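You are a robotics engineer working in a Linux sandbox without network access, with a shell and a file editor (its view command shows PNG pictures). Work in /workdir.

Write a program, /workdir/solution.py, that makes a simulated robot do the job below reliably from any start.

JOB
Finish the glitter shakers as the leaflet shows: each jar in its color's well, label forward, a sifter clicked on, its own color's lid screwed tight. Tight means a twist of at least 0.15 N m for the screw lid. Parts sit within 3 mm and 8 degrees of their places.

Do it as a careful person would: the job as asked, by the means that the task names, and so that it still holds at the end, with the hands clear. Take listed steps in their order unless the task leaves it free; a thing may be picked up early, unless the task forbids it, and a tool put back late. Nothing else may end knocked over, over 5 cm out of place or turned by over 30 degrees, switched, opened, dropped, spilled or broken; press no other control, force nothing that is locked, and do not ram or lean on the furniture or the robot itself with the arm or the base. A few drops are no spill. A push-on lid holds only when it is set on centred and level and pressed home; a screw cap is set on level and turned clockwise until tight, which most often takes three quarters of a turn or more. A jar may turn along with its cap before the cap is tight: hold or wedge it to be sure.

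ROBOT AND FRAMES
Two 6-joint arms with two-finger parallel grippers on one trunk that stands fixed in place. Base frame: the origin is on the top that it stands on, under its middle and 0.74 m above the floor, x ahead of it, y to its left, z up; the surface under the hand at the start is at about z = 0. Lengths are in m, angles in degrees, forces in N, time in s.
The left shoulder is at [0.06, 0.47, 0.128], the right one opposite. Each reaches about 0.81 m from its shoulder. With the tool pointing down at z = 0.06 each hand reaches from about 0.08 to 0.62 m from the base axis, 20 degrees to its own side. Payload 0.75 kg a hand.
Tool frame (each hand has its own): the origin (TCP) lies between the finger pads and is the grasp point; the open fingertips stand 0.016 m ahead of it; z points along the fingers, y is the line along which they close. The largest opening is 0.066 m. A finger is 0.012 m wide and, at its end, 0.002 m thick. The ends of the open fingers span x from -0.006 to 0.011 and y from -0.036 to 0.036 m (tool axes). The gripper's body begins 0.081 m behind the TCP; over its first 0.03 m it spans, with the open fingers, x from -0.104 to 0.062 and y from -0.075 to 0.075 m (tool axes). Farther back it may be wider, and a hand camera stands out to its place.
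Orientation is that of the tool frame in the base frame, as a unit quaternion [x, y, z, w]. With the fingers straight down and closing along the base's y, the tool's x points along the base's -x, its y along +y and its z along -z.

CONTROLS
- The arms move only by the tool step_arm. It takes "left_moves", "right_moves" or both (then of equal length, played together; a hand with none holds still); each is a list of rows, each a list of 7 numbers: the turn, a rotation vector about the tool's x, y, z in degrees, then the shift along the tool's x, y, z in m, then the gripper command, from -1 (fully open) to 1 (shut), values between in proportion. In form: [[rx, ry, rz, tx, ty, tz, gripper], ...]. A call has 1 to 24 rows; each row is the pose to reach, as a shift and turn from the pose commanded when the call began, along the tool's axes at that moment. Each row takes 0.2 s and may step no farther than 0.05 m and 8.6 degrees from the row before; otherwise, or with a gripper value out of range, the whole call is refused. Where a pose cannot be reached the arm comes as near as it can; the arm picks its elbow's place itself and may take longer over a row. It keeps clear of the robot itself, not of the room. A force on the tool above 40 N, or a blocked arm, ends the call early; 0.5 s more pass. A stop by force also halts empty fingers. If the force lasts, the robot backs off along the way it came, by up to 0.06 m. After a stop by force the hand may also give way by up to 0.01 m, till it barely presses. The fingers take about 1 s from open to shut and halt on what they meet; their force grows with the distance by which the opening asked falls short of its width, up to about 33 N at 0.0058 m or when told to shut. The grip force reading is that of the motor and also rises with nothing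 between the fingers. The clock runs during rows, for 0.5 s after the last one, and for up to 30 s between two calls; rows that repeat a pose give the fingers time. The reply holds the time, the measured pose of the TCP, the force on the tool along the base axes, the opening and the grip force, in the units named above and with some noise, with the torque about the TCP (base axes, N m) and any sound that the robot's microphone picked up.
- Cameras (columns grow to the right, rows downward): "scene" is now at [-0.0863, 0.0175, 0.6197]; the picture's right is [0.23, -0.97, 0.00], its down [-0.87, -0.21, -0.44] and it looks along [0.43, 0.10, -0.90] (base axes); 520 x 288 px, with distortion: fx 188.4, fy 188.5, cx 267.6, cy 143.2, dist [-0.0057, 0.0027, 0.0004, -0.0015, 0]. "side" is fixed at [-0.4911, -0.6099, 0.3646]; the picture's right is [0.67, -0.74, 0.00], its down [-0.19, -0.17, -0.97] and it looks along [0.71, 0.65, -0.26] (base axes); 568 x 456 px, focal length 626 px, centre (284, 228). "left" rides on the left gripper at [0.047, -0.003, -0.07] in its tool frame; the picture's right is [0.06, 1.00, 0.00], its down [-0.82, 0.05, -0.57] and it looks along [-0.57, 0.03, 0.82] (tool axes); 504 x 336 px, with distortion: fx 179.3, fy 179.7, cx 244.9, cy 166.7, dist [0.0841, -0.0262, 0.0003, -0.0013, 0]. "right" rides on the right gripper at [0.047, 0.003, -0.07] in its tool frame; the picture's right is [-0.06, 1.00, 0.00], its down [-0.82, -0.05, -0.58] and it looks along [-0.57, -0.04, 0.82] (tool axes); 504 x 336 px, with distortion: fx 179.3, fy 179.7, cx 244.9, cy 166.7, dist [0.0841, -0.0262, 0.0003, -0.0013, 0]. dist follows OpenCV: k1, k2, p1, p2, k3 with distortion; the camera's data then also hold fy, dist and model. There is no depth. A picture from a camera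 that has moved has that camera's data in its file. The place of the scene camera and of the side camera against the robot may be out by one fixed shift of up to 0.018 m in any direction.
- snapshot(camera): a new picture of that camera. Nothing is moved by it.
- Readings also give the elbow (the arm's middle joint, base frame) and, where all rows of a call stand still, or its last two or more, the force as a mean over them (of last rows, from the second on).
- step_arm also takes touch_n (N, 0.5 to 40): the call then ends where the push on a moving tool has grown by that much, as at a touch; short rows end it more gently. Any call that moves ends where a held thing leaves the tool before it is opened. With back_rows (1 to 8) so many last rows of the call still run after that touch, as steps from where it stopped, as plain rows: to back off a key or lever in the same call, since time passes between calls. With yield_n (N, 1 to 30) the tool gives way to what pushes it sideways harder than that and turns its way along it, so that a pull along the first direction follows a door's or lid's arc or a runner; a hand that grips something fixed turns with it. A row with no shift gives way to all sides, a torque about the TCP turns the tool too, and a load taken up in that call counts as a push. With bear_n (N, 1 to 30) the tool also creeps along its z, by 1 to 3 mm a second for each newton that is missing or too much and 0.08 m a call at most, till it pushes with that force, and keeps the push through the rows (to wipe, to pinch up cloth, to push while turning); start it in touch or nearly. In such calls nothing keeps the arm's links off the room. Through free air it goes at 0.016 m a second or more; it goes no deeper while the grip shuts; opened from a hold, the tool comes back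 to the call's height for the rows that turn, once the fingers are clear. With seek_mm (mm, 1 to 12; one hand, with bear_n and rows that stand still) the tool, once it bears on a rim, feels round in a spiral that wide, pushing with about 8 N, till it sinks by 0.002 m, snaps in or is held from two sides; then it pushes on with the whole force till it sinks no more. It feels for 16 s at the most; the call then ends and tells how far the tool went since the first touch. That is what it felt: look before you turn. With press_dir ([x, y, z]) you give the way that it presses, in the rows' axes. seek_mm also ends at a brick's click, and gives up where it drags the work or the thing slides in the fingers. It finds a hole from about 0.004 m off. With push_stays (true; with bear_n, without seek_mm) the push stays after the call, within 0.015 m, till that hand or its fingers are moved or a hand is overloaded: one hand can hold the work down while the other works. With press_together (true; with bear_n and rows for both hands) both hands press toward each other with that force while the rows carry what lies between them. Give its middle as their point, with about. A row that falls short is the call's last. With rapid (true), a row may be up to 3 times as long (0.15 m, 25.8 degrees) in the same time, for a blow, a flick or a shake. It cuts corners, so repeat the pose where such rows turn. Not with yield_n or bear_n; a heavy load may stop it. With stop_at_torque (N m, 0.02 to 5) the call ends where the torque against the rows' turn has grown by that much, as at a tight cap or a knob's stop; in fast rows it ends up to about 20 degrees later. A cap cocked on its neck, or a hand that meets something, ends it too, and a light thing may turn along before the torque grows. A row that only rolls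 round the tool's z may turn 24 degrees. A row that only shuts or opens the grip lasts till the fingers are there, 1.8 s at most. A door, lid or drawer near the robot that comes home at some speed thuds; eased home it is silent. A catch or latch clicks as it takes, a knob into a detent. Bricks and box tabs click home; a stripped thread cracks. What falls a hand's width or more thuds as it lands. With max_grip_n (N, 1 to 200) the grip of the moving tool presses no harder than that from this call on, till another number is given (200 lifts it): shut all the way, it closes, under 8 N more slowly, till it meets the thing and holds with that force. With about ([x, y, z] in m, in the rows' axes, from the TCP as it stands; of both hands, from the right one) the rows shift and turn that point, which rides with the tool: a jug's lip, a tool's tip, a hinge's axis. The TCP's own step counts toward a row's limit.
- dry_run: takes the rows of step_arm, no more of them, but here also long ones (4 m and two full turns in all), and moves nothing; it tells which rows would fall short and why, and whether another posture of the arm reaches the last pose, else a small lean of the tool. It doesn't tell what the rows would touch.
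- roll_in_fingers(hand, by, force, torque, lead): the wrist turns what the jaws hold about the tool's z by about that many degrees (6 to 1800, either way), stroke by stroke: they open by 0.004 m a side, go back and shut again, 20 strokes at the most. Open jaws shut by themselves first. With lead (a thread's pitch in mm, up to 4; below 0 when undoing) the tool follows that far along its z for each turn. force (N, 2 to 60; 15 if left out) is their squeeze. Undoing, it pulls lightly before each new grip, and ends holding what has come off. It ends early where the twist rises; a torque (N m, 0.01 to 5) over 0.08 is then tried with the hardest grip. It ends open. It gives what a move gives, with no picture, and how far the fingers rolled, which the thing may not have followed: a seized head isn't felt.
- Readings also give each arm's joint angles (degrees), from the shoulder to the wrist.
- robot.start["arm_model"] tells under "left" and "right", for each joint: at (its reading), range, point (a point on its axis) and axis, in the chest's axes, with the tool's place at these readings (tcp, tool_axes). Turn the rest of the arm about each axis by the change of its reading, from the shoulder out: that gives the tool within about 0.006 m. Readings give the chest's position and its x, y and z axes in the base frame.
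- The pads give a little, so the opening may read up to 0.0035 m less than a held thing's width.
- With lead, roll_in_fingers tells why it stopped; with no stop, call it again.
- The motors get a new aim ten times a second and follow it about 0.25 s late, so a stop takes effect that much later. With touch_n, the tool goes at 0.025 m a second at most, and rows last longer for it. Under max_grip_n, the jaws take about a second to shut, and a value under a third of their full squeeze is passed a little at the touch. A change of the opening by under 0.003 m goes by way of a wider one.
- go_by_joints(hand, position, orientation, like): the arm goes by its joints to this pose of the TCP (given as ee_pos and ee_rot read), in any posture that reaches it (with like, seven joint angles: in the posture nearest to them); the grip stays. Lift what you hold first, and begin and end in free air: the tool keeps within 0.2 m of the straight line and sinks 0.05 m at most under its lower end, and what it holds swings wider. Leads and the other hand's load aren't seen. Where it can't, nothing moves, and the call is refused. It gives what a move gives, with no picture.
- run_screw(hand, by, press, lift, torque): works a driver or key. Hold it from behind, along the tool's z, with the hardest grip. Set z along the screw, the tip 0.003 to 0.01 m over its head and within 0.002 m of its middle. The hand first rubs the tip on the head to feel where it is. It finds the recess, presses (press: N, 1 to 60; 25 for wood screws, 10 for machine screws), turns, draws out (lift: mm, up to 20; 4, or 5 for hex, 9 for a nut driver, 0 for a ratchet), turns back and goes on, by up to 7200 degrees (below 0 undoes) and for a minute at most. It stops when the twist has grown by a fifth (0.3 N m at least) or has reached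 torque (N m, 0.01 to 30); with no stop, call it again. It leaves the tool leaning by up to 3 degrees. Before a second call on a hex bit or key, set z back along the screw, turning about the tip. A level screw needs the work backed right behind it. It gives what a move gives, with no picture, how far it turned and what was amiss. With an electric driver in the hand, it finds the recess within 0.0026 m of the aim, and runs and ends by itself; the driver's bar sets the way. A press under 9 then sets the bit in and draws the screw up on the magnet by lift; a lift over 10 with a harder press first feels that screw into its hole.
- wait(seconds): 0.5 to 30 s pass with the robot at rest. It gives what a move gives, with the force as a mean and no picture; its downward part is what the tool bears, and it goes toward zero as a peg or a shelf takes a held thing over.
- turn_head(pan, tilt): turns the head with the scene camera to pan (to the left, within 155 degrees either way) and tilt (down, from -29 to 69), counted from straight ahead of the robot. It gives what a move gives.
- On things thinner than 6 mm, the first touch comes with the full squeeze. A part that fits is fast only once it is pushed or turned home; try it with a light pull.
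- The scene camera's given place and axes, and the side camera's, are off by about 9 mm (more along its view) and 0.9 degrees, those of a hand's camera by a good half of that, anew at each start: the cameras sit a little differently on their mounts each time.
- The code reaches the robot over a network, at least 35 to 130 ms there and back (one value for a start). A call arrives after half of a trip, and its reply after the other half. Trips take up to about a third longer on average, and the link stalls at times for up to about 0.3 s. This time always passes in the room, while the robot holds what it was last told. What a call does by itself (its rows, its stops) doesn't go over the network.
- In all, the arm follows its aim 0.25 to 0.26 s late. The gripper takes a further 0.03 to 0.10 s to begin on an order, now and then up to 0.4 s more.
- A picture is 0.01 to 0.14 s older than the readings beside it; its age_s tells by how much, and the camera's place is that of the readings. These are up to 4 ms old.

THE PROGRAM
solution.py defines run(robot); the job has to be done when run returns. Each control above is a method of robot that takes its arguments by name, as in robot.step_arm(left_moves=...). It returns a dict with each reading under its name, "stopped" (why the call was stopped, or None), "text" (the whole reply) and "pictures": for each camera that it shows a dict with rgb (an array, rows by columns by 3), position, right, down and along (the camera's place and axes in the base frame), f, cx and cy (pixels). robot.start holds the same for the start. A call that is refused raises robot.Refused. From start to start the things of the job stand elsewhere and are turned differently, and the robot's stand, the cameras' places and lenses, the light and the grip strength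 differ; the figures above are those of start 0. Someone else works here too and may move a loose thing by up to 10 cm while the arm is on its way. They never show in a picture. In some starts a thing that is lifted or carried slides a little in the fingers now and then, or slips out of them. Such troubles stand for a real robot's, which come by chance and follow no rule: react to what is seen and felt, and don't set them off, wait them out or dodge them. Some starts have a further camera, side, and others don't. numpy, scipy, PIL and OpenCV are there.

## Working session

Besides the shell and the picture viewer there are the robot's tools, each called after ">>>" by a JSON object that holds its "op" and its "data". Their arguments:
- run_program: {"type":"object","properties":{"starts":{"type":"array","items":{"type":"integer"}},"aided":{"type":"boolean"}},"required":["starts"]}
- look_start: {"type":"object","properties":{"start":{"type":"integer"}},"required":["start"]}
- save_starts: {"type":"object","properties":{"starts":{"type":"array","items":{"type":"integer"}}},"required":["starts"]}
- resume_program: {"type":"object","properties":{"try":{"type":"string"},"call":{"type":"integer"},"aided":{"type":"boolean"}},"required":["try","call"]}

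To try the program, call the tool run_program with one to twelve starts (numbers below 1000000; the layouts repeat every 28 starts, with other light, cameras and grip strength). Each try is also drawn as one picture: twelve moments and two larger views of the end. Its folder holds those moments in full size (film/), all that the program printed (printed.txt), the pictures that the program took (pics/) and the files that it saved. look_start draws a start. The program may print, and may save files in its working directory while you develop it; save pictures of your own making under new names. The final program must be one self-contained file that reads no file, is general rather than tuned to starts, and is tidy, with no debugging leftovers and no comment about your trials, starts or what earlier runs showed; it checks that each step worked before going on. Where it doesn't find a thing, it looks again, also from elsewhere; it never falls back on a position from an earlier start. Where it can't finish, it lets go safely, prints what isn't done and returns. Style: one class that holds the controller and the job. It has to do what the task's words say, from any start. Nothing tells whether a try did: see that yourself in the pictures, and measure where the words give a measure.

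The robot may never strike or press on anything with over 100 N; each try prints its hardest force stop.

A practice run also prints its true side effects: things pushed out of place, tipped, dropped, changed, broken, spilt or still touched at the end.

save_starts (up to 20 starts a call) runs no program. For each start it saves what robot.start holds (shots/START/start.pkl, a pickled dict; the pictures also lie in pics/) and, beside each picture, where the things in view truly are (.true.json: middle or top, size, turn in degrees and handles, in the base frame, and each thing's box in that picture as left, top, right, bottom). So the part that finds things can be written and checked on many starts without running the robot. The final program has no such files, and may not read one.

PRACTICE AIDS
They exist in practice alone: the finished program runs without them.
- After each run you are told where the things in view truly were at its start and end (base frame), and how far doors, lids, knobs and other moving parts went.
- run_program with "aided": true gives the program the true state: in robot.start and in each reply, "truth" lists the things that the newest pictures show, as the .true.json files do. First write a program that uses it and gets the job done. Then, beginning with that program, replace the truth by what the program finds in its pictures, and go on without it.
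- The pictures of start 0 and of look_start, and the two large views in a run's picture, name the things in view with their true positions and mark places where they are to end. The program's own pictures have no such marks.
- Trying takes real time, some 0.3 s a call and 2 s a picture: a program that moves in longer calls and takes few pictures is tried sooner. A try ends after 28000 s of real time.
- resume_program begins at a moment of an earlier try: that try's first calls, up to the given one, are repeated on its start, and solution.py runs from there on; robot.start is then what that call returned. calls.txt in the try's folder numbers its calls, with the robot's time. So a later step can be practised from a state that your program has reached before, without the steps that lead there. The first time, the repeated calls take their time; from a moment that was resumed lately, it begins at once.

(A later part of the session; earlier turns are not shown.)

```bash
cd /workdir && ls -la . parts dev && cat parts/p0_head.py && cat parts/p1_geom.py
```

```text
.:
total 100
drwxr-xr-x  9 agent agent  4096 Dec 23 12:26 .
drwxr-xr-x 22 root  root   4096 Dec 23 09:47 ..
drwxr-xr-x  2 agent agent  4096 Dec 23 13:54 dev
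drwxr-xr-x  2 agent agent  4096 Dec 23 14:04 parts
drwxr-xr-x  2 agent agent  4096 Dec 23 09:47 pics
drwxr-xr-x 32 agent agent  4096 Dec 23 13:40 runs
drwxr-xr-x 30 agent agent  4096 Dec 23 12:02 shots
-rw-r--r--  1 agent agent 61125 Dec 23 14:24 solution.py
drwxr-xr-x  3 agent agent  4096 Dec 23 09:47 start0
drwxr-xr-x  2 agent agent  4096 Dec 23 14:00 tmp

dev:
total 152
drwxr-xr-x 2 agent agent  4096 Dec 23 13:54 .
drwxr-xr-x 9 agent agent  4096 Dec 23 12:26 ..
-rw-r--r-- 1 agent agent  2976 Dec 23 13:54 aid.py
-rw-r--r-- 1 agent agent  1450 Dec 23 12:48 aims.py
-rw-r--r-- 1 agent agent  1039 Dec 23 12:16 ba.py
-rw-r--r-- 1 agent agent  2472 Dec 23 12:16 ba2.py
-rw-r--r-- 1 agent agent  2929 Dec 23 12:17 ba3.py
-rw-r--r-- 1 agent agent  1861 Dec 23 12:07 base.py
-rw-r--r-- 1 agent agent   385 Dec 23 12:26 build.py
-rw-r--r-- 1 agent agent  1533 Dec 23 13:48 calview.py
-rw-r--r-- 1 agent agent  1118 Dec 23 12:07 exp1.py
-rw-r--r-- 1 agent agent  3923 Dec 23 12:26 exp2.py
-rw-r--r-- 1 agent agent  7614 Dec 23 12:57 exp3.py
-rw-r--r-- 1 agent agent  2080 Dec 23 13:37 exp4.py
-rw-r--r-- 1 agent agent  1445 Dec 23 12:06 kin.py
-rw-r--r-- 1 agent agent 61125 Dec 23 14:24 lib.py
-rw-r--r-- 1 agent agent   633 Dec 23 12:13 mont.py
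-rw-r--r-- 1 agent agent   710 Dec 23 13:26 pics.py
-rw-r--r-- 1 agent agent   997 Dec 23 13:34 plot.py
-rw-r--r-- 1 agent agent   907 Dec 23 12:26 rec.py
-rw-r--r-- 1 agent agent  1898 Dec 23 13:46 replay.py
-rw-r--r-- 1 agent agent  3524 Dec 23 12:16 truepose.py
-rw-r--r-- 1 agent agent  3057 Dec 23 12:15 vis.py

parts:
total 80
drwxr-xr-x 2 agent agent  4096 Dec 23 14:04 .
drwxr-xr-x 9 agent agent  4096 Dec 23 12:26 ..
-rw-r--r-- 1 agent agent  3680 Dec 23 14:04 p0_head.py
-rw-r--r-- 1 agent agent  9981 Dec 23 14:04 p1_geom.py
-rw-r--r-- 1 agent agent 13027 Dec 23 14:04 p2_vision.py
-rw-r--r-- 1 agent agent  5978 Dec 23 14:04 p3_find.py
-rw-r--r-- 1 agent agent 18179 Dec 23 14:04 p4_core.py
-rw-r--r-- 1 agent agent 10280 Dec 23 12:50 p5_plan.py
"""Finish the glitter shakers: jars into their wells, sifters clicked on, lids screwed tight.

The arms' readings and the cameras' mounts are a few millimetres and degrees off, so every
picture also calibrates the robot: the outlines of known things are fitted to it, and one least
squares problem ties all these sightings, the places of the things and the robot's errors together.
Moves are planned against a model of the table and driven with the joints' friction allowed for.
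"""
from types import SimpleNamespace as Record

import cv2
import numpy as np
from scipy.optimize import linear_sum_assignment
from scipy.spatial.transform import Rotation

DEG = np.pi / 180
UP = np.array([0.0, 0.0, 1.0])
HANDS = ("left", "right")
SIDE = {"left": 1, "right": -1}

# The arms. Joints: swing, shoulder, elbow, forearm roll, wrist pitch, wrist roll.
SHOULDER = {hand: np.array([0.06, 0.47 * SIDE[hand], 0.128]) for hand in HANDS}
LINKS = np.array([[0, 0, 0], [0.0595, 0, 0.3], [0, 0, 0.3], [0, 0, 0], [0, 0, 0], [0, 0, 0.2]])
JOINT_AXES = (2, 1, 1, 2, 1, 2)
JOINT_LOW = np.array([-170, -100, 23, -170, 10, -167]) * DEG
JOINT_HIGH = np.array([170, 67, 172, 170, 122, 167]) * DEG
OPEN = 0.066
TIP = 0.016

# How far off each arm may be: joint zeros, sag of shoulder and elbow, base, camera place and turn.
ARM_DOUBT = np.r_[np.array([0.6, 0.6, 0.6, 2, 0.8, 3, 0.3, 0.3]) * DEG, [0.003] * 3, [0.005] * 3, [0.6 * DEG] * 3]
SCENE_DOUBT = np.r_[[0.01] * 3, [1 * DEG] * 3]
ERRORS_OF = {"left": slice(0, 17), "right": slice(17, 34), "scene": slice(34, 40)}

# The things. Each has its origin in the middle of its foot; labels face along its -y. The wells
# follow the caddy's x in the leaflet's order of colours.
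COLOURS = ("pink", "white", "green", "purple")
KINDS = ("jar", "sifter", "lid")
UPRIGHT, ON_SIDE, UPSIDE_DOWN = 0, 1, 2
CADDY = np.array([0.15, 0.042, 0.038])
WELL_HALF = 0.0219
WELL_PITCH = 0.072
WELL_FLOOR = 0.01
JAR_HALF = 0.0202
JAR_SHOULDER = 0.070
NECK_RADIUS = 0.019
HEIGHT = {"jar": 0.087, "sifter": 0.0098, "lid": 0.021}
RADIUS = {"jar": 0.0155, "sifter": 0.0179, "lid": 0.0215}
SEAT_HEIGHT = {"sifter": 0.079, "lid": 0.071}
SHEET = np.array([[0.21, -0.094, 0.003], [0.21, 0.05, 0.265]])
TRAYS = ((0.1, 0.145), (0.1, 0.1))
TRAY_FLOOR = 0.004
TRAY_RIM = 0.01
TIGHT = 0.15

# How they look: tints against the table's, a label's tint against its jar's, and the least merit
# with which an outline has to fit.
TINT = {"pink": [0.47, 0.17], "white": [0.1, 0.02], "green": [-0.35, -0.13], "purple": [0.3, 0.45]}
LABEL_TINT = {"pink": [-0.3, -0.22], "white": [0.045, -0.078], "green": [0.4, 0.0], "purple": [-0.08, -0.4]}
LEAST_MERIT = {"jar": 0.35, "sifter": 0.54, "lid": 0.54}

# How each kind of part is held: its width, what the fingers read on it, the point of the tool that
# lies on its axis, that point's height over its foot (and a higher one, to clear a rim), and how far
# over its grip the hand takes a look.
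WIDTH = {"jar": 2 * JAR_HALF, "sifter": 2 * RADIUS["sifter"], "lid": 2 * RADIUS["lid"]}
GRIPPED = {"jar": 0.0403, "sifter": 0.0345, "lid": 0.0411}
GRIP_POINT = {"jar": [0.002, 0, 0.004], "sifter": [0.004, 0, TIP], "lid": [0.001, 0, TIP]}
GRIP_HEIGHTS = {"jar": [0.054], "sifter": [0.0025, 0.007], "lid": [0.005, 0.011]}
HOVER = {"jar": 0.06, "sifter": 0.035, "lid": 0.04}

# Views of the table for each hand: degrees inward round its shoulder, radius, degrees of wrist turn.
PARKED = (-70, 0.3, 0)
SWEEP = ((-18, 0.34, 90), (3, 0.34, 90), (25, 0.34, 90), (50, 0.34, 90), (72, 0.34, 90), (76, 0.38, 0),
         (80, 0.35, -90), (55, 0.36, -90), (50, 0.43, 0), (30, 0.36, -90), (22, 0.43, 0), (5, 0.36, -90))
TABLE = np.array([[-0.1, -0.64], [0.74, 0.66]])


# ---------------------------------------------------------------------------------------------
# Geometry and kinematics


def turn(axis, angle):
    """Rotation matrices about the x, y or z axis (0, 1, 2), for one angle or an array of them."""
    angle = np.asarray(angle, float)
    i, j = (axis + 1) % 3, (axis + 2) % 3
    out = np.zeros(angle.shape + (3, 3))
    out[..., axis, axis] = 1
    out[..., i, i] = out[..., j, j] = np.cos(angle)
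    out[..., j, i] = np.sin(angle)
    out[..., i, j] = -np.sin(angle)
    return out


def rotation(vector):
    return Rotation.from_rotvec(vector).as_matrix()


def rotation_vector(matrix):
    return Rotation.from_matrix(matrix).as_rotvec()


def transposed(matrix):
    return np.swapaxes(matrix, -1, -2)


def apply(matrix, vector):
    return (matrix @ np.asarray(vector, float)[..., None])[..., 0]


def norm(vector):
    return np.linalg.norm(vector, axis=-1)


def wrap(angle, period=2 * np.pi):
    return (angle + period / 2) % period - period / 2


def heading(angle):
    return np.stack([np.cos(angle), np.sin(angle), np.zeros_like(angle)], -1)


def bearing(vector):
    return np.arctan2(vector[..., 1], vector[..., 0])


def downward(yaw, pitch=0.0):
    """Tool axes with the fingers down and the camera looking along yaw; pitch leans them that way."""
    return turn(2, yaw) @ turn(1, np.pi - np.asarray(pitch))


def yaw_of(tool):
    return wrap(bearing(tool[..., 1]) - np.pi / 2)


def forward(joints):
    """Place and axes of the tool, and a point and the axis of each joint, from the shoulder."""
    axes, place = np.eye(3), np.zeros(joints.shape[:-1] + (3,))
    points, lines = [], []
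    for k, axis in enumerate(JOINT_AXES):
        axes = axes @ turn(axis, joints[..., k])
        points.append(place)
        lines.append(axes[..., axis])
        place = place + axes @ LINKS[k]
    return place, axes, np.stack(points, -2), np.stack(lines, -2)


def inverse(place, axes):
    """Joint angles, elbow up, for a tool pose given from the shoulder."""
    wrist = place - apply(axes, LINKS[5])
    upper, fore = norm(LINKS[1]), norm(LINKS[2])
    crank = np.arctan2(LINKS[1, 0], LINKS[1, 2])
    bend = np.arccos(np.clip((norm(wrist) ** 2 - upper**2 - fore**2) / (2 * upper * fore), -1, 1))
    lean = np.arctan2(norm(wrist[..., :2]), wrist[..., 2])
    shoulder = lean - crank - np.arctan2(fore * np.sin(bend), upper + fore * np.cos(bend))
    rest = transposed(turn(2, bearing(wrist)) @ turn(1, shoulder + bend + crank)) @ axes
    return np.stack([bearing(wrist), shoulder, bend + crank, bearing(rest[..., 2]),
                     np.arccos(np.clip(rest[..., 2, 2], -1, 1)), np.arctan2(rest[..., 2, 1], -rest[..., 2, 0])], -1)


def levers(joints):
    """How far the arm's weight hangs out from the shoulder and from the elbow, each up to about 1."""
    elbow = np.sin(joints[..., 1] + joints[..., 2])
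    return np.stack([0.6 * np.sin(joints[..., 1] + 0.2) + 0.45 * elbow, elbow], -1)


def joint_errors(joints, errors):
    out = np.zeros_like(joints) + errors[:6]
    out[..., 1:3] += levers(joints) * errors[6:8]
    return out


def route(start, goal, centre, step):
    """Poses from one to another, swinging round the shoulder, so the wrist never rolls past its end."""
    ends = []
    for place, axes in (start, goal):
        out, yaw = place - centre, yaw_of(axes)
        ends.append(np.r_[bearing(out), norm(out[:2]), out[2], wrap(yaw - bearing(out)),
                          rotation_vector(downward(yaw).T @ axes)])
    change = ends[1] - ends[0]
    length = norm([change[0] * max(ends[0][1], ends[1][1]), change[1], change[2]])
    angle = norm([change[0] + change[3], *change[4:]])
    count = int(np.ceil(max(length / step, angle / min(7 * DEG, step * 5), 1)))
    way = ends[0] + change * np.arange(1, count + 1)[:, None] / count
    places = centre + heading(way[:, 0]) * way[:, 1:2] + UP * way[:, 2:3]
    return places, downward(way[:, 0] + way[:, 3]) @ rotation(way[:, 4:])


def station(hand, inward, radius, wrist, height):
    """A pose over the table, fingers down, given in degrees round that hand's shoulder."""
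    toward = -SIDE[hand] * inward * DEG
    return SHOULDER[hand] * [1, 1, 0] + heading(toward) * radius + UP * height, downward(toward - SIDE[hand] * wrist * DEG)


def upright(yaw, tip=UPRIGHT):
    """A thing's axes: tipped by quarter turns toward its x, then turned by its yaw."""
    return turn(2, yaw) @ turn(1, tip * np.pi / 2)


def hold_for(kind, tool, height):
    """A part's place and axes in the frame of a tool with these axes that grips it at that height."""
    return GRIP_POINT[kind] - height * tool[2], tool.T


def tool_for(hold, place, axes):
    """The pose of the tool when the part that it so holds has that place and those axes."""
    tool = axes @ transposed(hold[1])
    return place - apply(tool, hold[0]), tool


def solid(centre, axes, half, rounding=0.0):
    """A box whose upright edges are rounded; with no width of its own it is a cylinder."""
    return np.r_[centre, np.ravel(axes), half, rounding]


def cylinder(foot, radius, height):
    return solid(foot + UP * height / 2, np.eye(3), [0, 0, height / 2], radius)


def rod(start, end, radius):
    along = (end - start) / norm(end - start)
    axes = turn(2, bearing(along)) @ turn(1, np.arccos(along[2]))
    return solid((start + end) / 2, axes, [0, 0, norm(end - start) / 2], radius)


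def distance_to(solids, points):
    """Distance from each point to the nearest of the solids, below zero inside one."""
    nearest = np.full(points.shape[:-1], np.inf)
    for body in solids:
        out = np.abs((points - body[:3]) @ body[3:12].reshape(3, 3)) - body[12:15]
        x, y, z = out[..., 0], out[..., 1], out[..., 2]
        side = np.hypot(np.maximum(x, 0), np.maximum(y, 0)) + np.minimum(np.maximum(x, y), 0) - body[15]
        apart = np.hypot(np.maximum(side, 0), np.maximum(z, 0)) + np.minimum(np.maximum(side, z), 0)
        nearest = np.minimum(nearest, apart)
    return nearest


def near(solids, points, reach):
    """Those of the solids that may come within reach of any of the points."""
    low, high = points.reshape(-1, 3).min(0), points.reshape(-1, 3).max(0)
    return [body for body in solids if norm(np.clip(body[:3], low, high) - body[:3]) < norm(body[12:15]) + body[15] + reach]


def hand_balls(gap):
    """Balls (x, y, z, radius) in the tool frame that cover the fingers, the gripper and its cameras."""
    balls = []
    for side in (-1, 1):
        for rise in (0.0015, 0.008, 0.016, 0.027, 0.042, 0.06, 0.08):
            taper = min(rise, 0.06)
            radius = 0.0012 + 0.27 * taper
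            front, back = 0.0102 + 0.17 * taper - radius, -0.0025 - 0.35 * taper + radius
            for x in np.linspace(back, front, 3 if rise < 0.02 else 2):
                balls.append([x, side * (gap / 2 + radius), TIP - rise, radius])
        balls += [[x, side * y, -0.1, 0.02] for x in (-0.018, 0.018) for y in (0.02, 0.057)]
        balls += [[-0.085, side * 0.01, -0.102, 0.022], [-0.085, side * 0.01, -0.125, 0.024]]
    balls += [[0.05, 0, -0.078, 0.014], [-0.05, 0, -0.125, 0.02], [0, 0, -0.14, 0.04], [0, 0, -0.2, 0.042]]
    return np.array(balls)


def part_balls(kind):
    """Balls that cover a carried part, in its own frame."""
    if kind == "jar":
        return np.array([[x, y, z, 0.007] for x in (-0.0142, 0.0142) for y in (-0.0142, 0.0142)
                         for z in (0.007, 0.025, 0.045, 0.063)] + [[0, 0, 0.072, 0.017]])
    rim = heading(np.arange(8) * np.pi / 4) * (RADIUS[kind] - 0.005)
    return np.array([[x, y, z, 0.005] for x, y, _ in rim for z in (0.005, HEIGHT[kind] - 0.005)])


def axes_of(thing):
    return upright(thing.yaw, thing.tip)


def middle_of(thing):
    return thing.place + axes_of(thing)[:, 2] * HEIGHT[thing.kind] / 2


def resting(kind, tip, spot, yaw, colour=None):
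    """A part that rests with its middle over that spot."""
    part = Record(kind=kind, tip=tip, yaw=yaw, colour=colour, place=np.zeros(3), seat=None)
    rise = WIDTH[kind] / 2 if tip == ON_SIDE else HEIGHT[kind] / 2
    part.place = spot + UP * rise - middle_of(part)
    return part


def part_solids(kind, place, axes, margin=0.0):
    middle, half = place + axes[:, 2] * HEIGHT[kind] / 2, [0, 0, HEIGHT[kind] / 2]
    if kind != "jar":
        return [solid(middle, axes, half, RADIUS[kind] + margin)]
    body = [JAR_HALF - 0.003, JAR_HALF - 0.003, JAR_SHOULDER / 2]
    return [solid(place + axes[:, 2] * body[2], axes, body, 0.003 + margin), solid(middle, axes, half, NECK_RADIUS + margin)]


def solids_of(thing):
    axes = axes_of(thing)
    if thing.kind == "caddy":
        return [solid(thing.place + UP * CADDY[2] / 2, axes, CADDY * [1, 1, 0.5])]
    if thing.kind == "tray":
        x, y = np.array(thing.half) - 0.002
        rims = [([side * x, 0], [0.002, y]) for side in (-1, 1)] + [([0, side * y], [x, 0.002]) for side in (-1, 1)]
        return [solid(thing.place + axes @ [*at, TRAY_RIM / 2], axes, [*half, TRAY_RIM / 2]) for at, half in rims]
    if thing.kind == "leaflet":
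        (half, front, _), rise = SHEET[0], SHEET[1] - SHEET[0]
        sheet = solid(thing.place + axes @ (SHEET.mean(0) * [0, 1, 1]), axes @ turn(0, -np.arctan2(*rise[1:])),
                      [half, 0.003, norm(rise) / 2])
        return [sheet, solid(thing.place, axes, [half, -front, 0.003]),
                solid(thing.place + axes @ [0, 0.05, 0.1], axes, [half, 0.045, 0.1])]
    return part_solids(thing.kind, thing.place, axes)


def footprint(thing):
    return solid(thing.place, axes_of(thing), [*thing.half, 0.05])


def robot_solids():
    """The camera post and the arms' bases."""
    out = [cylinder(np.zeros(3), 0.048, 0.06), rod(np.array([0, 0, 0.05]), np.array([-0.14, 0, 0.6]), 0.025)]
    for shoulder in SHOULDER.values():
        foot = shoulder * [1, 1, 0]
        out += [cylinder(foot, 0.105, 0.01), cylinder(foot, 0.072, 0.08), cylinder(foot, 0.05, 0.17)]
    return out
```

```bash
cd /workdir && cat parts/p2_vision.py parts/p3_find.py
```

```text
# ---------------------------------------------------------------------------------------------
# Pictures and outlines. An outline is an array of points, each with the direction of its edge.


REVERSED = np.array([1, 1, 1, -1, -1, -1])


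def make_view(name, picture):
    """A picture with its camera's data and a map of the directions of its edges."""
    rgb = np.asarray(picture["rgb"], np.float32)
    axes = Rotation.from_matrix(np.array([picture["right"], picture["down"], picture["along"]]).T).as_matrix()
    place = np.array(picture["position"], float)
    view = Record(name=name, smooth=cv2.GaussianBlur(rgb, (0, 0), 0.6), place=place, axes=axes,
                  focal=np.array([picture["f"], picture.get("fy", picture["f"])]),
                  centre=np.array([picture["cx"], picture["cy"]]) - 0.25,
                  dist=np.array(picture.get("dist", np.zeros(5)), float), clear=np.ones(rgb.shape[:2], bool))
    view.grain = edge_directions(view.smooth)
    colours = view.smooth[::4, ::4].reshape(-1, 3)
    view.cast = np.median(tint(colours[colours.min(1) > np.percentile(colours.min(1), 70)]), 0)
    return view


def edge_directions(image, faint=0.12):
    """Per pixel, the doubled angle of the colour gradient as a vector: about 1 long on a clear edge."""
    level = np.log(image + 20)
    across, down = cv2.Sobel(level, cv2.CV_32F, 1, 0), cv2.Sobel(level, cv2.CV_32F, 0, 1)
    xx, xy, yy = (across * across).sum(2), (across * down).sum(2), (down * down).sum(2)
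    return np.dstack([xx - yy, 2 * xy]) / (xx + yy + faint)[..., None]


def doubled(normals):
    x, y = normals[..., 0], normals[..., 1]
    return np.stack([x * x - y * y, 2 * x * y], -1)


def project(view, points):
    """Pixels of points in the base frame; those behind the camera or far aside land off the picture."""
    local = (points - view.place) @ view.axes
    depth = np.maximum(local[..., 2], 1e-4)
    x, y = local[..., 0] / depth, local[..., 1] / depth
    k1, k2, p1, p2, k3 = view.dist
    r2 = np.minimum(x * x + y * y, 3.0)
    gain = 1 + r2 * (k1 + r2 * (k2 + r2 * k3))
    bent = np.stack([x * gain + 2 * p1 * x * y + p2 * (r2 + 2 * x * x),
                     y * gain + 2 * p2 * x * y + p1 * (r2 + 2 * y * y)], -1)
    return np.where(local[..., 2:] > 0.005, np.clip(bent * view.focal + view.centre, -3000, 3000), -3000)


def sample(image, pixels):
    """The image's values at pixels (any array of column, row), between pixel centres as well."""
    flat = pixels.reshape(-1, 2).astype(np.float32)
    padded = np.zeros((len(flat) // 1024 * 1024 + 1024, 2), np.float32)
    padded[:len(flat)] = flat
    out = cv2.remap(image, padded.reshape(-1, 1024, 2), None, cv2.INTER_LINEAR, borderMode=cv2.BORDER_REPLICATE)
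    channels = 1 if image.ndim == 2 else image.shape[2]
    return out.reshape(-1, channels)[:len(flat)].reshape(pixels.shape[:-1] + image.shape[2:])


def in_picture(view, pixels):
    rows, columns = view.clear.shape
    u, v = np.round(pixels[..., 0]).astype(int), np.round(pixels[..., 1]).astype(int)
    inside = (u > 2) & (u < columns - 3) & (v > 2) & (v < rows - 3)
    return inside & view.clear[np.clip(v, 0, rows - 1), np.clip(u, 0, columns - 1)]


def hidden(eye, points, solids):
    """Which points have one of the solids between them and the eye."""
    out = np.zeros(points.shape[:-1], bool)
    for body in near(solids, np.vstack([points.reshape(-1, 3), eye]), 0):
        axes = body[3:12].reshape(3, 3)
        start, ray = (points - body[:3]) @ axes, (eye - points) @ axes + 1e-9
        half = body[12:15] + [body[15], body[15], 0]
        low, high = (-half - start) / ray, (half - start) / ray
        enter = np.maximum(np.minimum(low, high).max(-1), 0)
        leave = np.minimum(np.maximum(low, high).min(-1), 1)
        through = leave > enter + 1e-3
        if not body[12]:
            closest = -(start[..., :2] * ray[..., :2]).sum(-1) / (ray[..., :2] ** 2).sum(-1)
            through &= norm(start[..., :2] + np.clip(closest, enter, leave)[..., None] * ray[..., :2]) < body[15]
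        out |= through
    return out


def line(start, end, step, margin=0.08):
    start, end = np.array(start, float), np.array(end, float)
    share = np.linspace(margin, 1 - margin, max(3, int(norm(end - start) / step)))[:, None]
    return np.c_[start + (end - start) * share, np.tile((end - start) / norm(end - start), (len(share), 1))]


def loop(corners, step):
    return np.vstack([line(a, b, step) for a, b in zip(corners, np.roll(corners, -1, 0))])


def rectangle(half_x, half_y, z, step, x=0.0):
    return loop([[x - half_x, -half_y, z], [x + half_x, -half_y, z], [x + half_x, half_y, z], [x - half_x, half_y, z]],
                step)


def ring(radius, z, count=36):
    angles = np.arange(count) * 2 * np.pi / count
    return np.c_[heading(angles) * radius + UP * z, heading(angles + np.pi / 2)]


def well_offset(index):
    return np.array([WELL_PITCH * (index - 1.5), 0, 0])


def jar_body(eye):
    """The silhouette of a jar's body, a box with rounded edges, seen from eye (in the jar's frame)."""
    fillet, half = 0.003, np.array([JAR_HALF, JAR_HALF, JAR_SHOULDER / 2])
    middle, edges = UP * half[2], []
    for along, first, second in (np.roll(np.eye(3), k, 0) for k in range(3)):
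        for a, b in ((first, second), (first, -second), (-first, second), (-first, -second)):
            if ((eye - middle) @ a > half @ first) != ((eye - middle) @ b > half @ second):
                edge = line(middle + (a + b - along) * (half - fillet), middle + (a + b + along) * (half - fillet), 0.005)
                normal = np.cross(along, eye - edge[:, :3])
                sign = np.sign(normal @ (a + b))[:, None]
                edges.append(np.c_[edge[:, :3] + fillet * sign * normal / norm(normal)[:, None], edge[:, 3:] * sign])
    body = np.vstack(edges)
    return body[~hidden(eye, body[:, :3], [cylinder(UP * JAR_SHOULDER, NECK_RADIUS + 0.001, 0.017)])]


def drum(eye, radius, height):
    """The edges of a cylinder that an eye beside it sees: the near half of each end, and two sides."""
    ends = [ring(radius, 0) * REVERSED, ring(radius, height)]
    edges = [end[(end[:, :2] @ eye[:2] > radius**2) | beyond] for end, beyond in zip(ends, (eye[2] < 0, eye[2] > height))]
    for side in (-1, 1):
        foot = radius * heading(bearing(eye) + side * np.arccos(radius / max(norm(eye[:2]), radius)))
        edges.append(line(*[foot, foot + UP * height][::-side], 0.003))
    return np.vstack(edges)


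def outline(thing, eye):
    """The edges by which a thing is known, in its own frame, seen from eye in that frame."""
    if thing.kind == "caddy":
        wells = [rectangle(WELL_HALF, WELL_HALF, CADDY[2], 0.006, well_offset(k)[0]) * REVERSED
                 for k in range(4)]
        return np.vstack([rectangle(*CADDY, 0.007)] + wells)
    if thing.kind == "tray":
        edges = rectangle(*thing.half, TRAY_RIM - 0.0005, 0.012)
        edges[np.cross(eye - edges[:, :3], edges[:, 3:])[:, 2] > 0, 2] = 0.003
        return edges
    if thing.kind == "leaflet":
        foot, top = SHEET
        return loop([foot * [-1, 1, 1], foot, top, top * [-1, 1, 1]], 0.012)
    if thing.kind == "jar":
        mouth = ring(RADIUS["jar"], HEIGHT["jar"])
        return np.vstack([mouth[(mouth[:, :2] @ eye[:2] > 0) | (eye[2] > HEIGHT["jar"])], jar_body(eye)])
    if thing.tip == ON_SIDE:
        return drum(eye, RADIUS[thing.kind], HEIGHT[thing.kind])
    if thing.tip == UPSIDE_DOWN:
        return ring(RADIUS[thing.kind], 0) * REVERSED
    return ring(RADIUS[thing.kind], HEIGHT[thing.kind])


def finger_corners(gap, side, length):
    """A finger's silhouette in the tool frame: up its outer edge, its two tip corners, up its inner edge."""
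    outer, inner = np.array([0.0091, 0, 0.0161]), np.array([-0.0009, -0.0002, 0.0156])
    corners = np.array([outer + length * np.array([0.169, 0.54, -1]), outer,
                        inner, inner + length * np.array([-0.365, 0.102, -1])])
    return (corners + [0, gap / 2, 0]) * [1, side, 1]


def finger_outline(gap):
    corners = [finger_corners(gap, side, 0.02)[::side] for side in (-1, 1)]
    return np.vstack([line(a, b, 0.0018, 0.15) for finger in corners for a, b in zip(finger, finger[1:])])


def mask_fingers(view, tool, gap, margin):
    covered = np.zeros(view.clear.shape, np.uint8)
    rows, columns = covered.shape
    for side in (-1, 1):
        shape = project(view, finger_corners(gap, side, 0.05) @ tool[1].T + tool[0])
        inner = shape[3] + 3 * (shape[3] - shape[2])
        border = columns / 2 + side * columns
        shape = np.vstack([[border, shape[0, 1]], shape, inner, [border, 2 * rows]])
        cv2.fillPoly(covered, [np.round(shape).astype(np.int32)], 1)
    view.clear = cv2.dilate(covered, np.ones((2 * margin + 1,) * 2, np.uint8)) == 0


def drawn(view, edges, place, axes):
    """Where an outline at that pose lies in the picture: its points, pixels and their normals."""
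    points = apply(axes[..., None, :, :], edges[:, :3]) + place[..., None, :]
    pixels = project(view, points)
    along = project(view, points + 1e-4 * apply(axes[..., None, :, :], edges[:, 3:])) - pixels
    return points, pixels, along[..., ::-1] * [-1, 1] / (norm(along)[..., None] + 1e-12)


def agreement(view, edges, places, axes, blur):
    """How well the picture's edges follow an outline at each of many poses, from about 0 to 1."""
    grain = cv2.GaussianBlur(view.grain, (0, 0), blur) if blur else view.grain
    _, pixels, normals = drawn(view, edges, places, axes)
    return ((sample(grain, pixels) * doubled(normals)).sum(-1) * in_picture(view, pixels)).mean(-1)


def nearest_edges(view, pixels, normals, reach):
    """Along each normal, the offset of the clearest colour step within reach, and its strength."""
    steps = np.arange(-reach - 1, reach + 1.01, 0.5)
    across = pixels[:, None] + steps[:, None] * normals[:, None]
    along = normals[:, None, ::-1] * [-1, 1]
    profile = sum(sample(view.smooth, across + k * along) for k in (-1, 0, 1)) / 3
    slope = norm(profile[:, 2:] - profile[:, :-2])
    before, here, after = slope[:, :-2], slope[:, 1:-1], slope[:, 2:]
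    merit = np.where((here >= after) & (here > before), np.sqrt(here) * np.exp(-0.5 * (steps[2:-2] / reach) ** 2), 0)
    best = (np.arange(len(pixels)), merit.argmax(1))
    shift = (before - after)[best] / np.minimum((before - 2 * here + after)[best], -1e-6)
    return steps[2:-2][best[1]] + 0.25 * np.clip(shift, -1, 1), np.where(merit[best] > 0, here[best], 0)


def fit_outline(view, edges, place, axes, doubt, reaches=(3, 2, 1.5, 1.5)):
    """Move an outline onto the picture's edges, by about doubt (shift and turn) at most.

    Gives the pose, the share of the outline that found an edge, and what the picture alone says
    about the pose as weights and pull: a further change d costs d.weights.d - 2 pull.d.
    """
    stiffness = np.diag(1 / np.r_[doubt, 0.2] ** 2)
    moved = np.zeros(7)
    for reach in reaches:
        _, pixels, normals = drawn(view, edges, place, axes)
        offsets, strength = nearest_edges(view, pixels, normals, reach)
        targets = pixels + offsets[:, None] * normals
        trust = in_picture(view, pixels) * strength**2 / (strength**2 + 5**2)
        for _ in range(3):
            points = edges[:, :3] @ axes.T + place
            pixels = project(view, points)
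            misses = ((targets - pixels) * normals).sum(1) - moved[6]
            slopes = ((project(view, points + 1e-5 * np.eye(3)[:, None]) - pixels) * normals).sum(2).T / 1e-5
            slopes = np.c_[slopes, np.cross(points - place, slopes), np.ones(len(points))]
            weighted = slopes.T * trust / (1 + (misses / (0.4 * reach)) ** 2) ** 2 / 0.4**2
            weights, pull = weighted @ slopes, weighted @ misses
            step = np.linalg.solve(weights + stiffness, pull - stiffness @ moved)
            place, axes, moved = place + step[:3], rotation(step[3:6]) @ axes, moved + step
    pull = pull - weights @ step
    bloom = weights[:6, 6] / (weights[6, 6] + stiffness[6, 6])
    return Record(place=place, axes=axes, share=np.mean((np.abs(misses) < 0.8) & (trust > 0.35)),
                  weights=weights[:6, :6] - np.outer(bloom, weights[6, :6]),
                  pull=pull[:6] - bloom * (pull[6] - stiffness[6, 6] * moved[6]))


def best_place(view, edges, place, axes, reach):
    """The place, up to reach aside on the same level, at which an outline fits best."""
    step = max(norm(place - view.place) / view.focal[0], reach / 14)
    steps = step * np.arange(-np.ceil(reach / step), np.ceil(reach / step) + 1)
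    shifts = np.stack(np.meshgrid(steps, steps, [0]), -1).reshape(-1, 3)
    merit = agreement(view, edges, place + shifts, axes, 0.7)
    return place + shifts[np.argmax(merit - 0.06 * (norm(shifts) / steps[-1]) ** 2)]


def tint(colours):
    """Red and blue against green, on a log scale: the same in bright and in dim light."""
    level = np.log(colours + 12)
    return level[..., [0, 2]] - level[..., 1:2]


# ---------------------------------------------------------------------------------------------
# Finding things. A picture is laid flat on a level grid, where outlines keep their size.


def level_grid(low, high, step):
    x, y = np.meshgrid(np.arange(low[0], high[0], step), np.arange(low[1], high[1], step), indexing="ij")
    return np.stack([x, y, np.zeros_like(x)], -1)


def laid_flat(view, points, screens=()):
    """The directions of the picture's edges at a level grid of points, and which of these it shows."""
    pixels = project(view, points)
    image = sample(view.smooth, pixels)
    seen = in_picture(view, pixels).astype(np.uint8)
    coarse = ~hidden(view.place, points[2::4, 2::4], screens)
    seen &= cv2.resize(coarse.astype(np.uint8), seen.shape[::-1], interpolation=cv2.INTER_NEAREST)
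    return edge_directions(image) * seen[..., None], seen.astype(np.float32)


def level_match(grain, seen, edges, yaw, step):
    """For a level outline centred on each cell: how well the edges follow it, and what share of it shows."""
    points, along = edges[:, :3] @ turn(2, yaw).T, edges[:, 3:] @ turn(2, yaw).T
    half = int(norm(points[:, :2]).max() / step) + 1
    cells = tuple((np.round(points[:, :2] / step).astype(int) + half).T)
    kernel = np.zeros((2 * half + 1, 2 * half + 1, 3), np.float32)
    np.add.at(kernel, cells, np.c_[doubled(along[:, :2] * [1, -1]), np.ones(len(edges))] / len(edges))
    sums = [cv2.filter2D(layer, -1, kernel[..., k], borderType=cv2.BORDER_CONSTANT)
            for k, layer in enumerate((grain[..., 0], grain[..., 1], seen))]
    return sums[0] + sums[1], sums[2]


def find_level(view, edges, yaws, middle, reach, taken=(), step=0.004):
    """The place and yaw within reach of a middle at which a large level outline fits best, and how well."""
    border = reach + norm(edges[:, :2]).max()
    grid = level_grid(middle[:2] - border, middle[:2] + border, step)
    grain, seen = laid_flat(view, grid + UP * edges[0, 2])
    grain = cv2.GaussianBlur(grain, (0, 0), 0.8)
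    allowed = (np.abs(grid - middle)[..., :2] <= reach).all(-1) & (distance_to(taken, grid) > 0.03)
    merit = np.array([level_match(grain, seen, edges, yaw, step)[0] * allowed for yaw in yaws])
    best = np.unravel_index(merit.argmax(), merit.shape)
    return grid[best[1:]], yaws[best[0]], merit[best]


def plan_of(kind, tip):
    """A part's outline from straight above, round its middle, and the yaws at which that differs."""
    if tip != ON_SIDE:
        return ring(RADIUS[kind], HEIGHT[kind], 72), np.zeros(1)
    if kind == "jar":
        middle = (JAR_SHOULDER - HEIGHT[kind]) / 2
        return rectangle(JAR_SHOULDER / 2, JAR_HALF, 1.6 * JAR_HALF, 0.002, middle), np.arange(0, 360, 15) * DEG
    return rectangle(HEIGHT[kind] / 2, RADIUS[kind], 1.4 * RADIUS[kind], 0.002), np.arange(0, 360, 20) * DEG


def likely_places(views, grid, kind, tip, screens, count):
    """The cells of a grid over which the views together best show such a part, each with a yaw."""
    edges, yaws = plan_of(kind, tip)
    step, tops = grid[1, 0, 0] - grid[0, 0, 0], grid + UP * (edges[0, 2] + TRAY_FLOOR / 2)
    total, weights = np.zeros((2, len(yaws)) + grid.shape[:2], np.float32)
    for view in views:
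        sharp = sharpness(view, tops)
        if sharp.any():
            window = tuple(slice(max(cells.min() - 4, 0), cells.max() + 5) for cells in np.nonzero(sharp))
            grain, seen = laid_flat(view, tops[window], screens)
            for k, yaw in enumerate(yaws):
                match, share = level_match(grain, seen, edges, yaw, step)
                weight = sharp[window] * (share > 0.5)
                total[k][window] += weight * cv2.dilate(match, np.ones((3, 3)))
                weights[k][window] += weight * share
    merits = total / (weights + 0.15)
    merit, found = cv2.GaussianBlur(merits.max(0), (0, 0), 1), []
    while len(found) < count and merit.max() > 0.25:
        best = np.unravel_index(merit.argmax(), merit.shape)
        found.append((grid[best], yaws[merits[:, best[0], best[1]].argmax()]))
        merit[norm(grid - grid[best]) < 0.016] = 0
    return found


def sharpness(view, points):
    """How much a view counts at these points of the table: 1 from close above, 0 from far or aslant."""
    away = norm(points - view.place)
    size = away / view.focal[0] * np.sqrt(away / np.maximum(view.place[2] - points[..., 2], 0.01))
    return np.clip(0.002 / size, 0, 1) ** 3 * (size < (0.0035 if view.name in HANDS else 0.006))


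def find_leaflet(view):
    """The place and yaw of the leaflet, which stands behind the work and faces the robot."""
    edges = outline(Record(kind="leaflet"), None)[::2]
    places = level_grid([0.44, -0.2], [0.74, 0.22], 0.008).reshape(-1, 3)
    yaws = np.arange(-105, -74, 3) * DEG
    merit = np.array([agreement(view, edges, places, turn(2, yaw), 1.5) for yaw in yaws])
    best = np.unravel_index(merit.argmax(), merit.shape)
    return places[best[1]], yaws[best[0]]


def find_heaps(view, known):
    """Cylinders that cover the large coloured things, such as cloth, which are none of the known ones."""
    step = 0.005
    grid = level_grid(*TABLE, step) + UP * 0.025
    pixels = project(view, grid)
    coloured = norm(tint(sample(view.smooth, pixels)) - view.cast) > 0.25
    coloured &= in_picture(view, pixels) & ~hidden(view.place, grid, known) & (grid[..., 0] > 0)
    depth = step * cv2.distanceTransform(cv2.medianBlur(coloured.astype(np.uint8), 5), cv2.DIST_L2, 5)
    count, blobs = cv2.connectedComponents((depth > 0.015).astype(np.uint8))
    depth *= np.isin(blobs, [k for k in range(1, count) if depth[blobs == k].max() > 0.045])
    heaps = []
    while len(heaps) < 12 and depth.max() > 0:
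        best = np.unravel_index(depth.argmax(), depth.shape)
        heaps.append(cylinder(grid[best] * [1, 1, 0], depth[best] + 0.01, min(0.025 + depth[best], 0.075)))
        depth[norm(grid - grid[best]) < depth[best]] = 0
    return heaps
```

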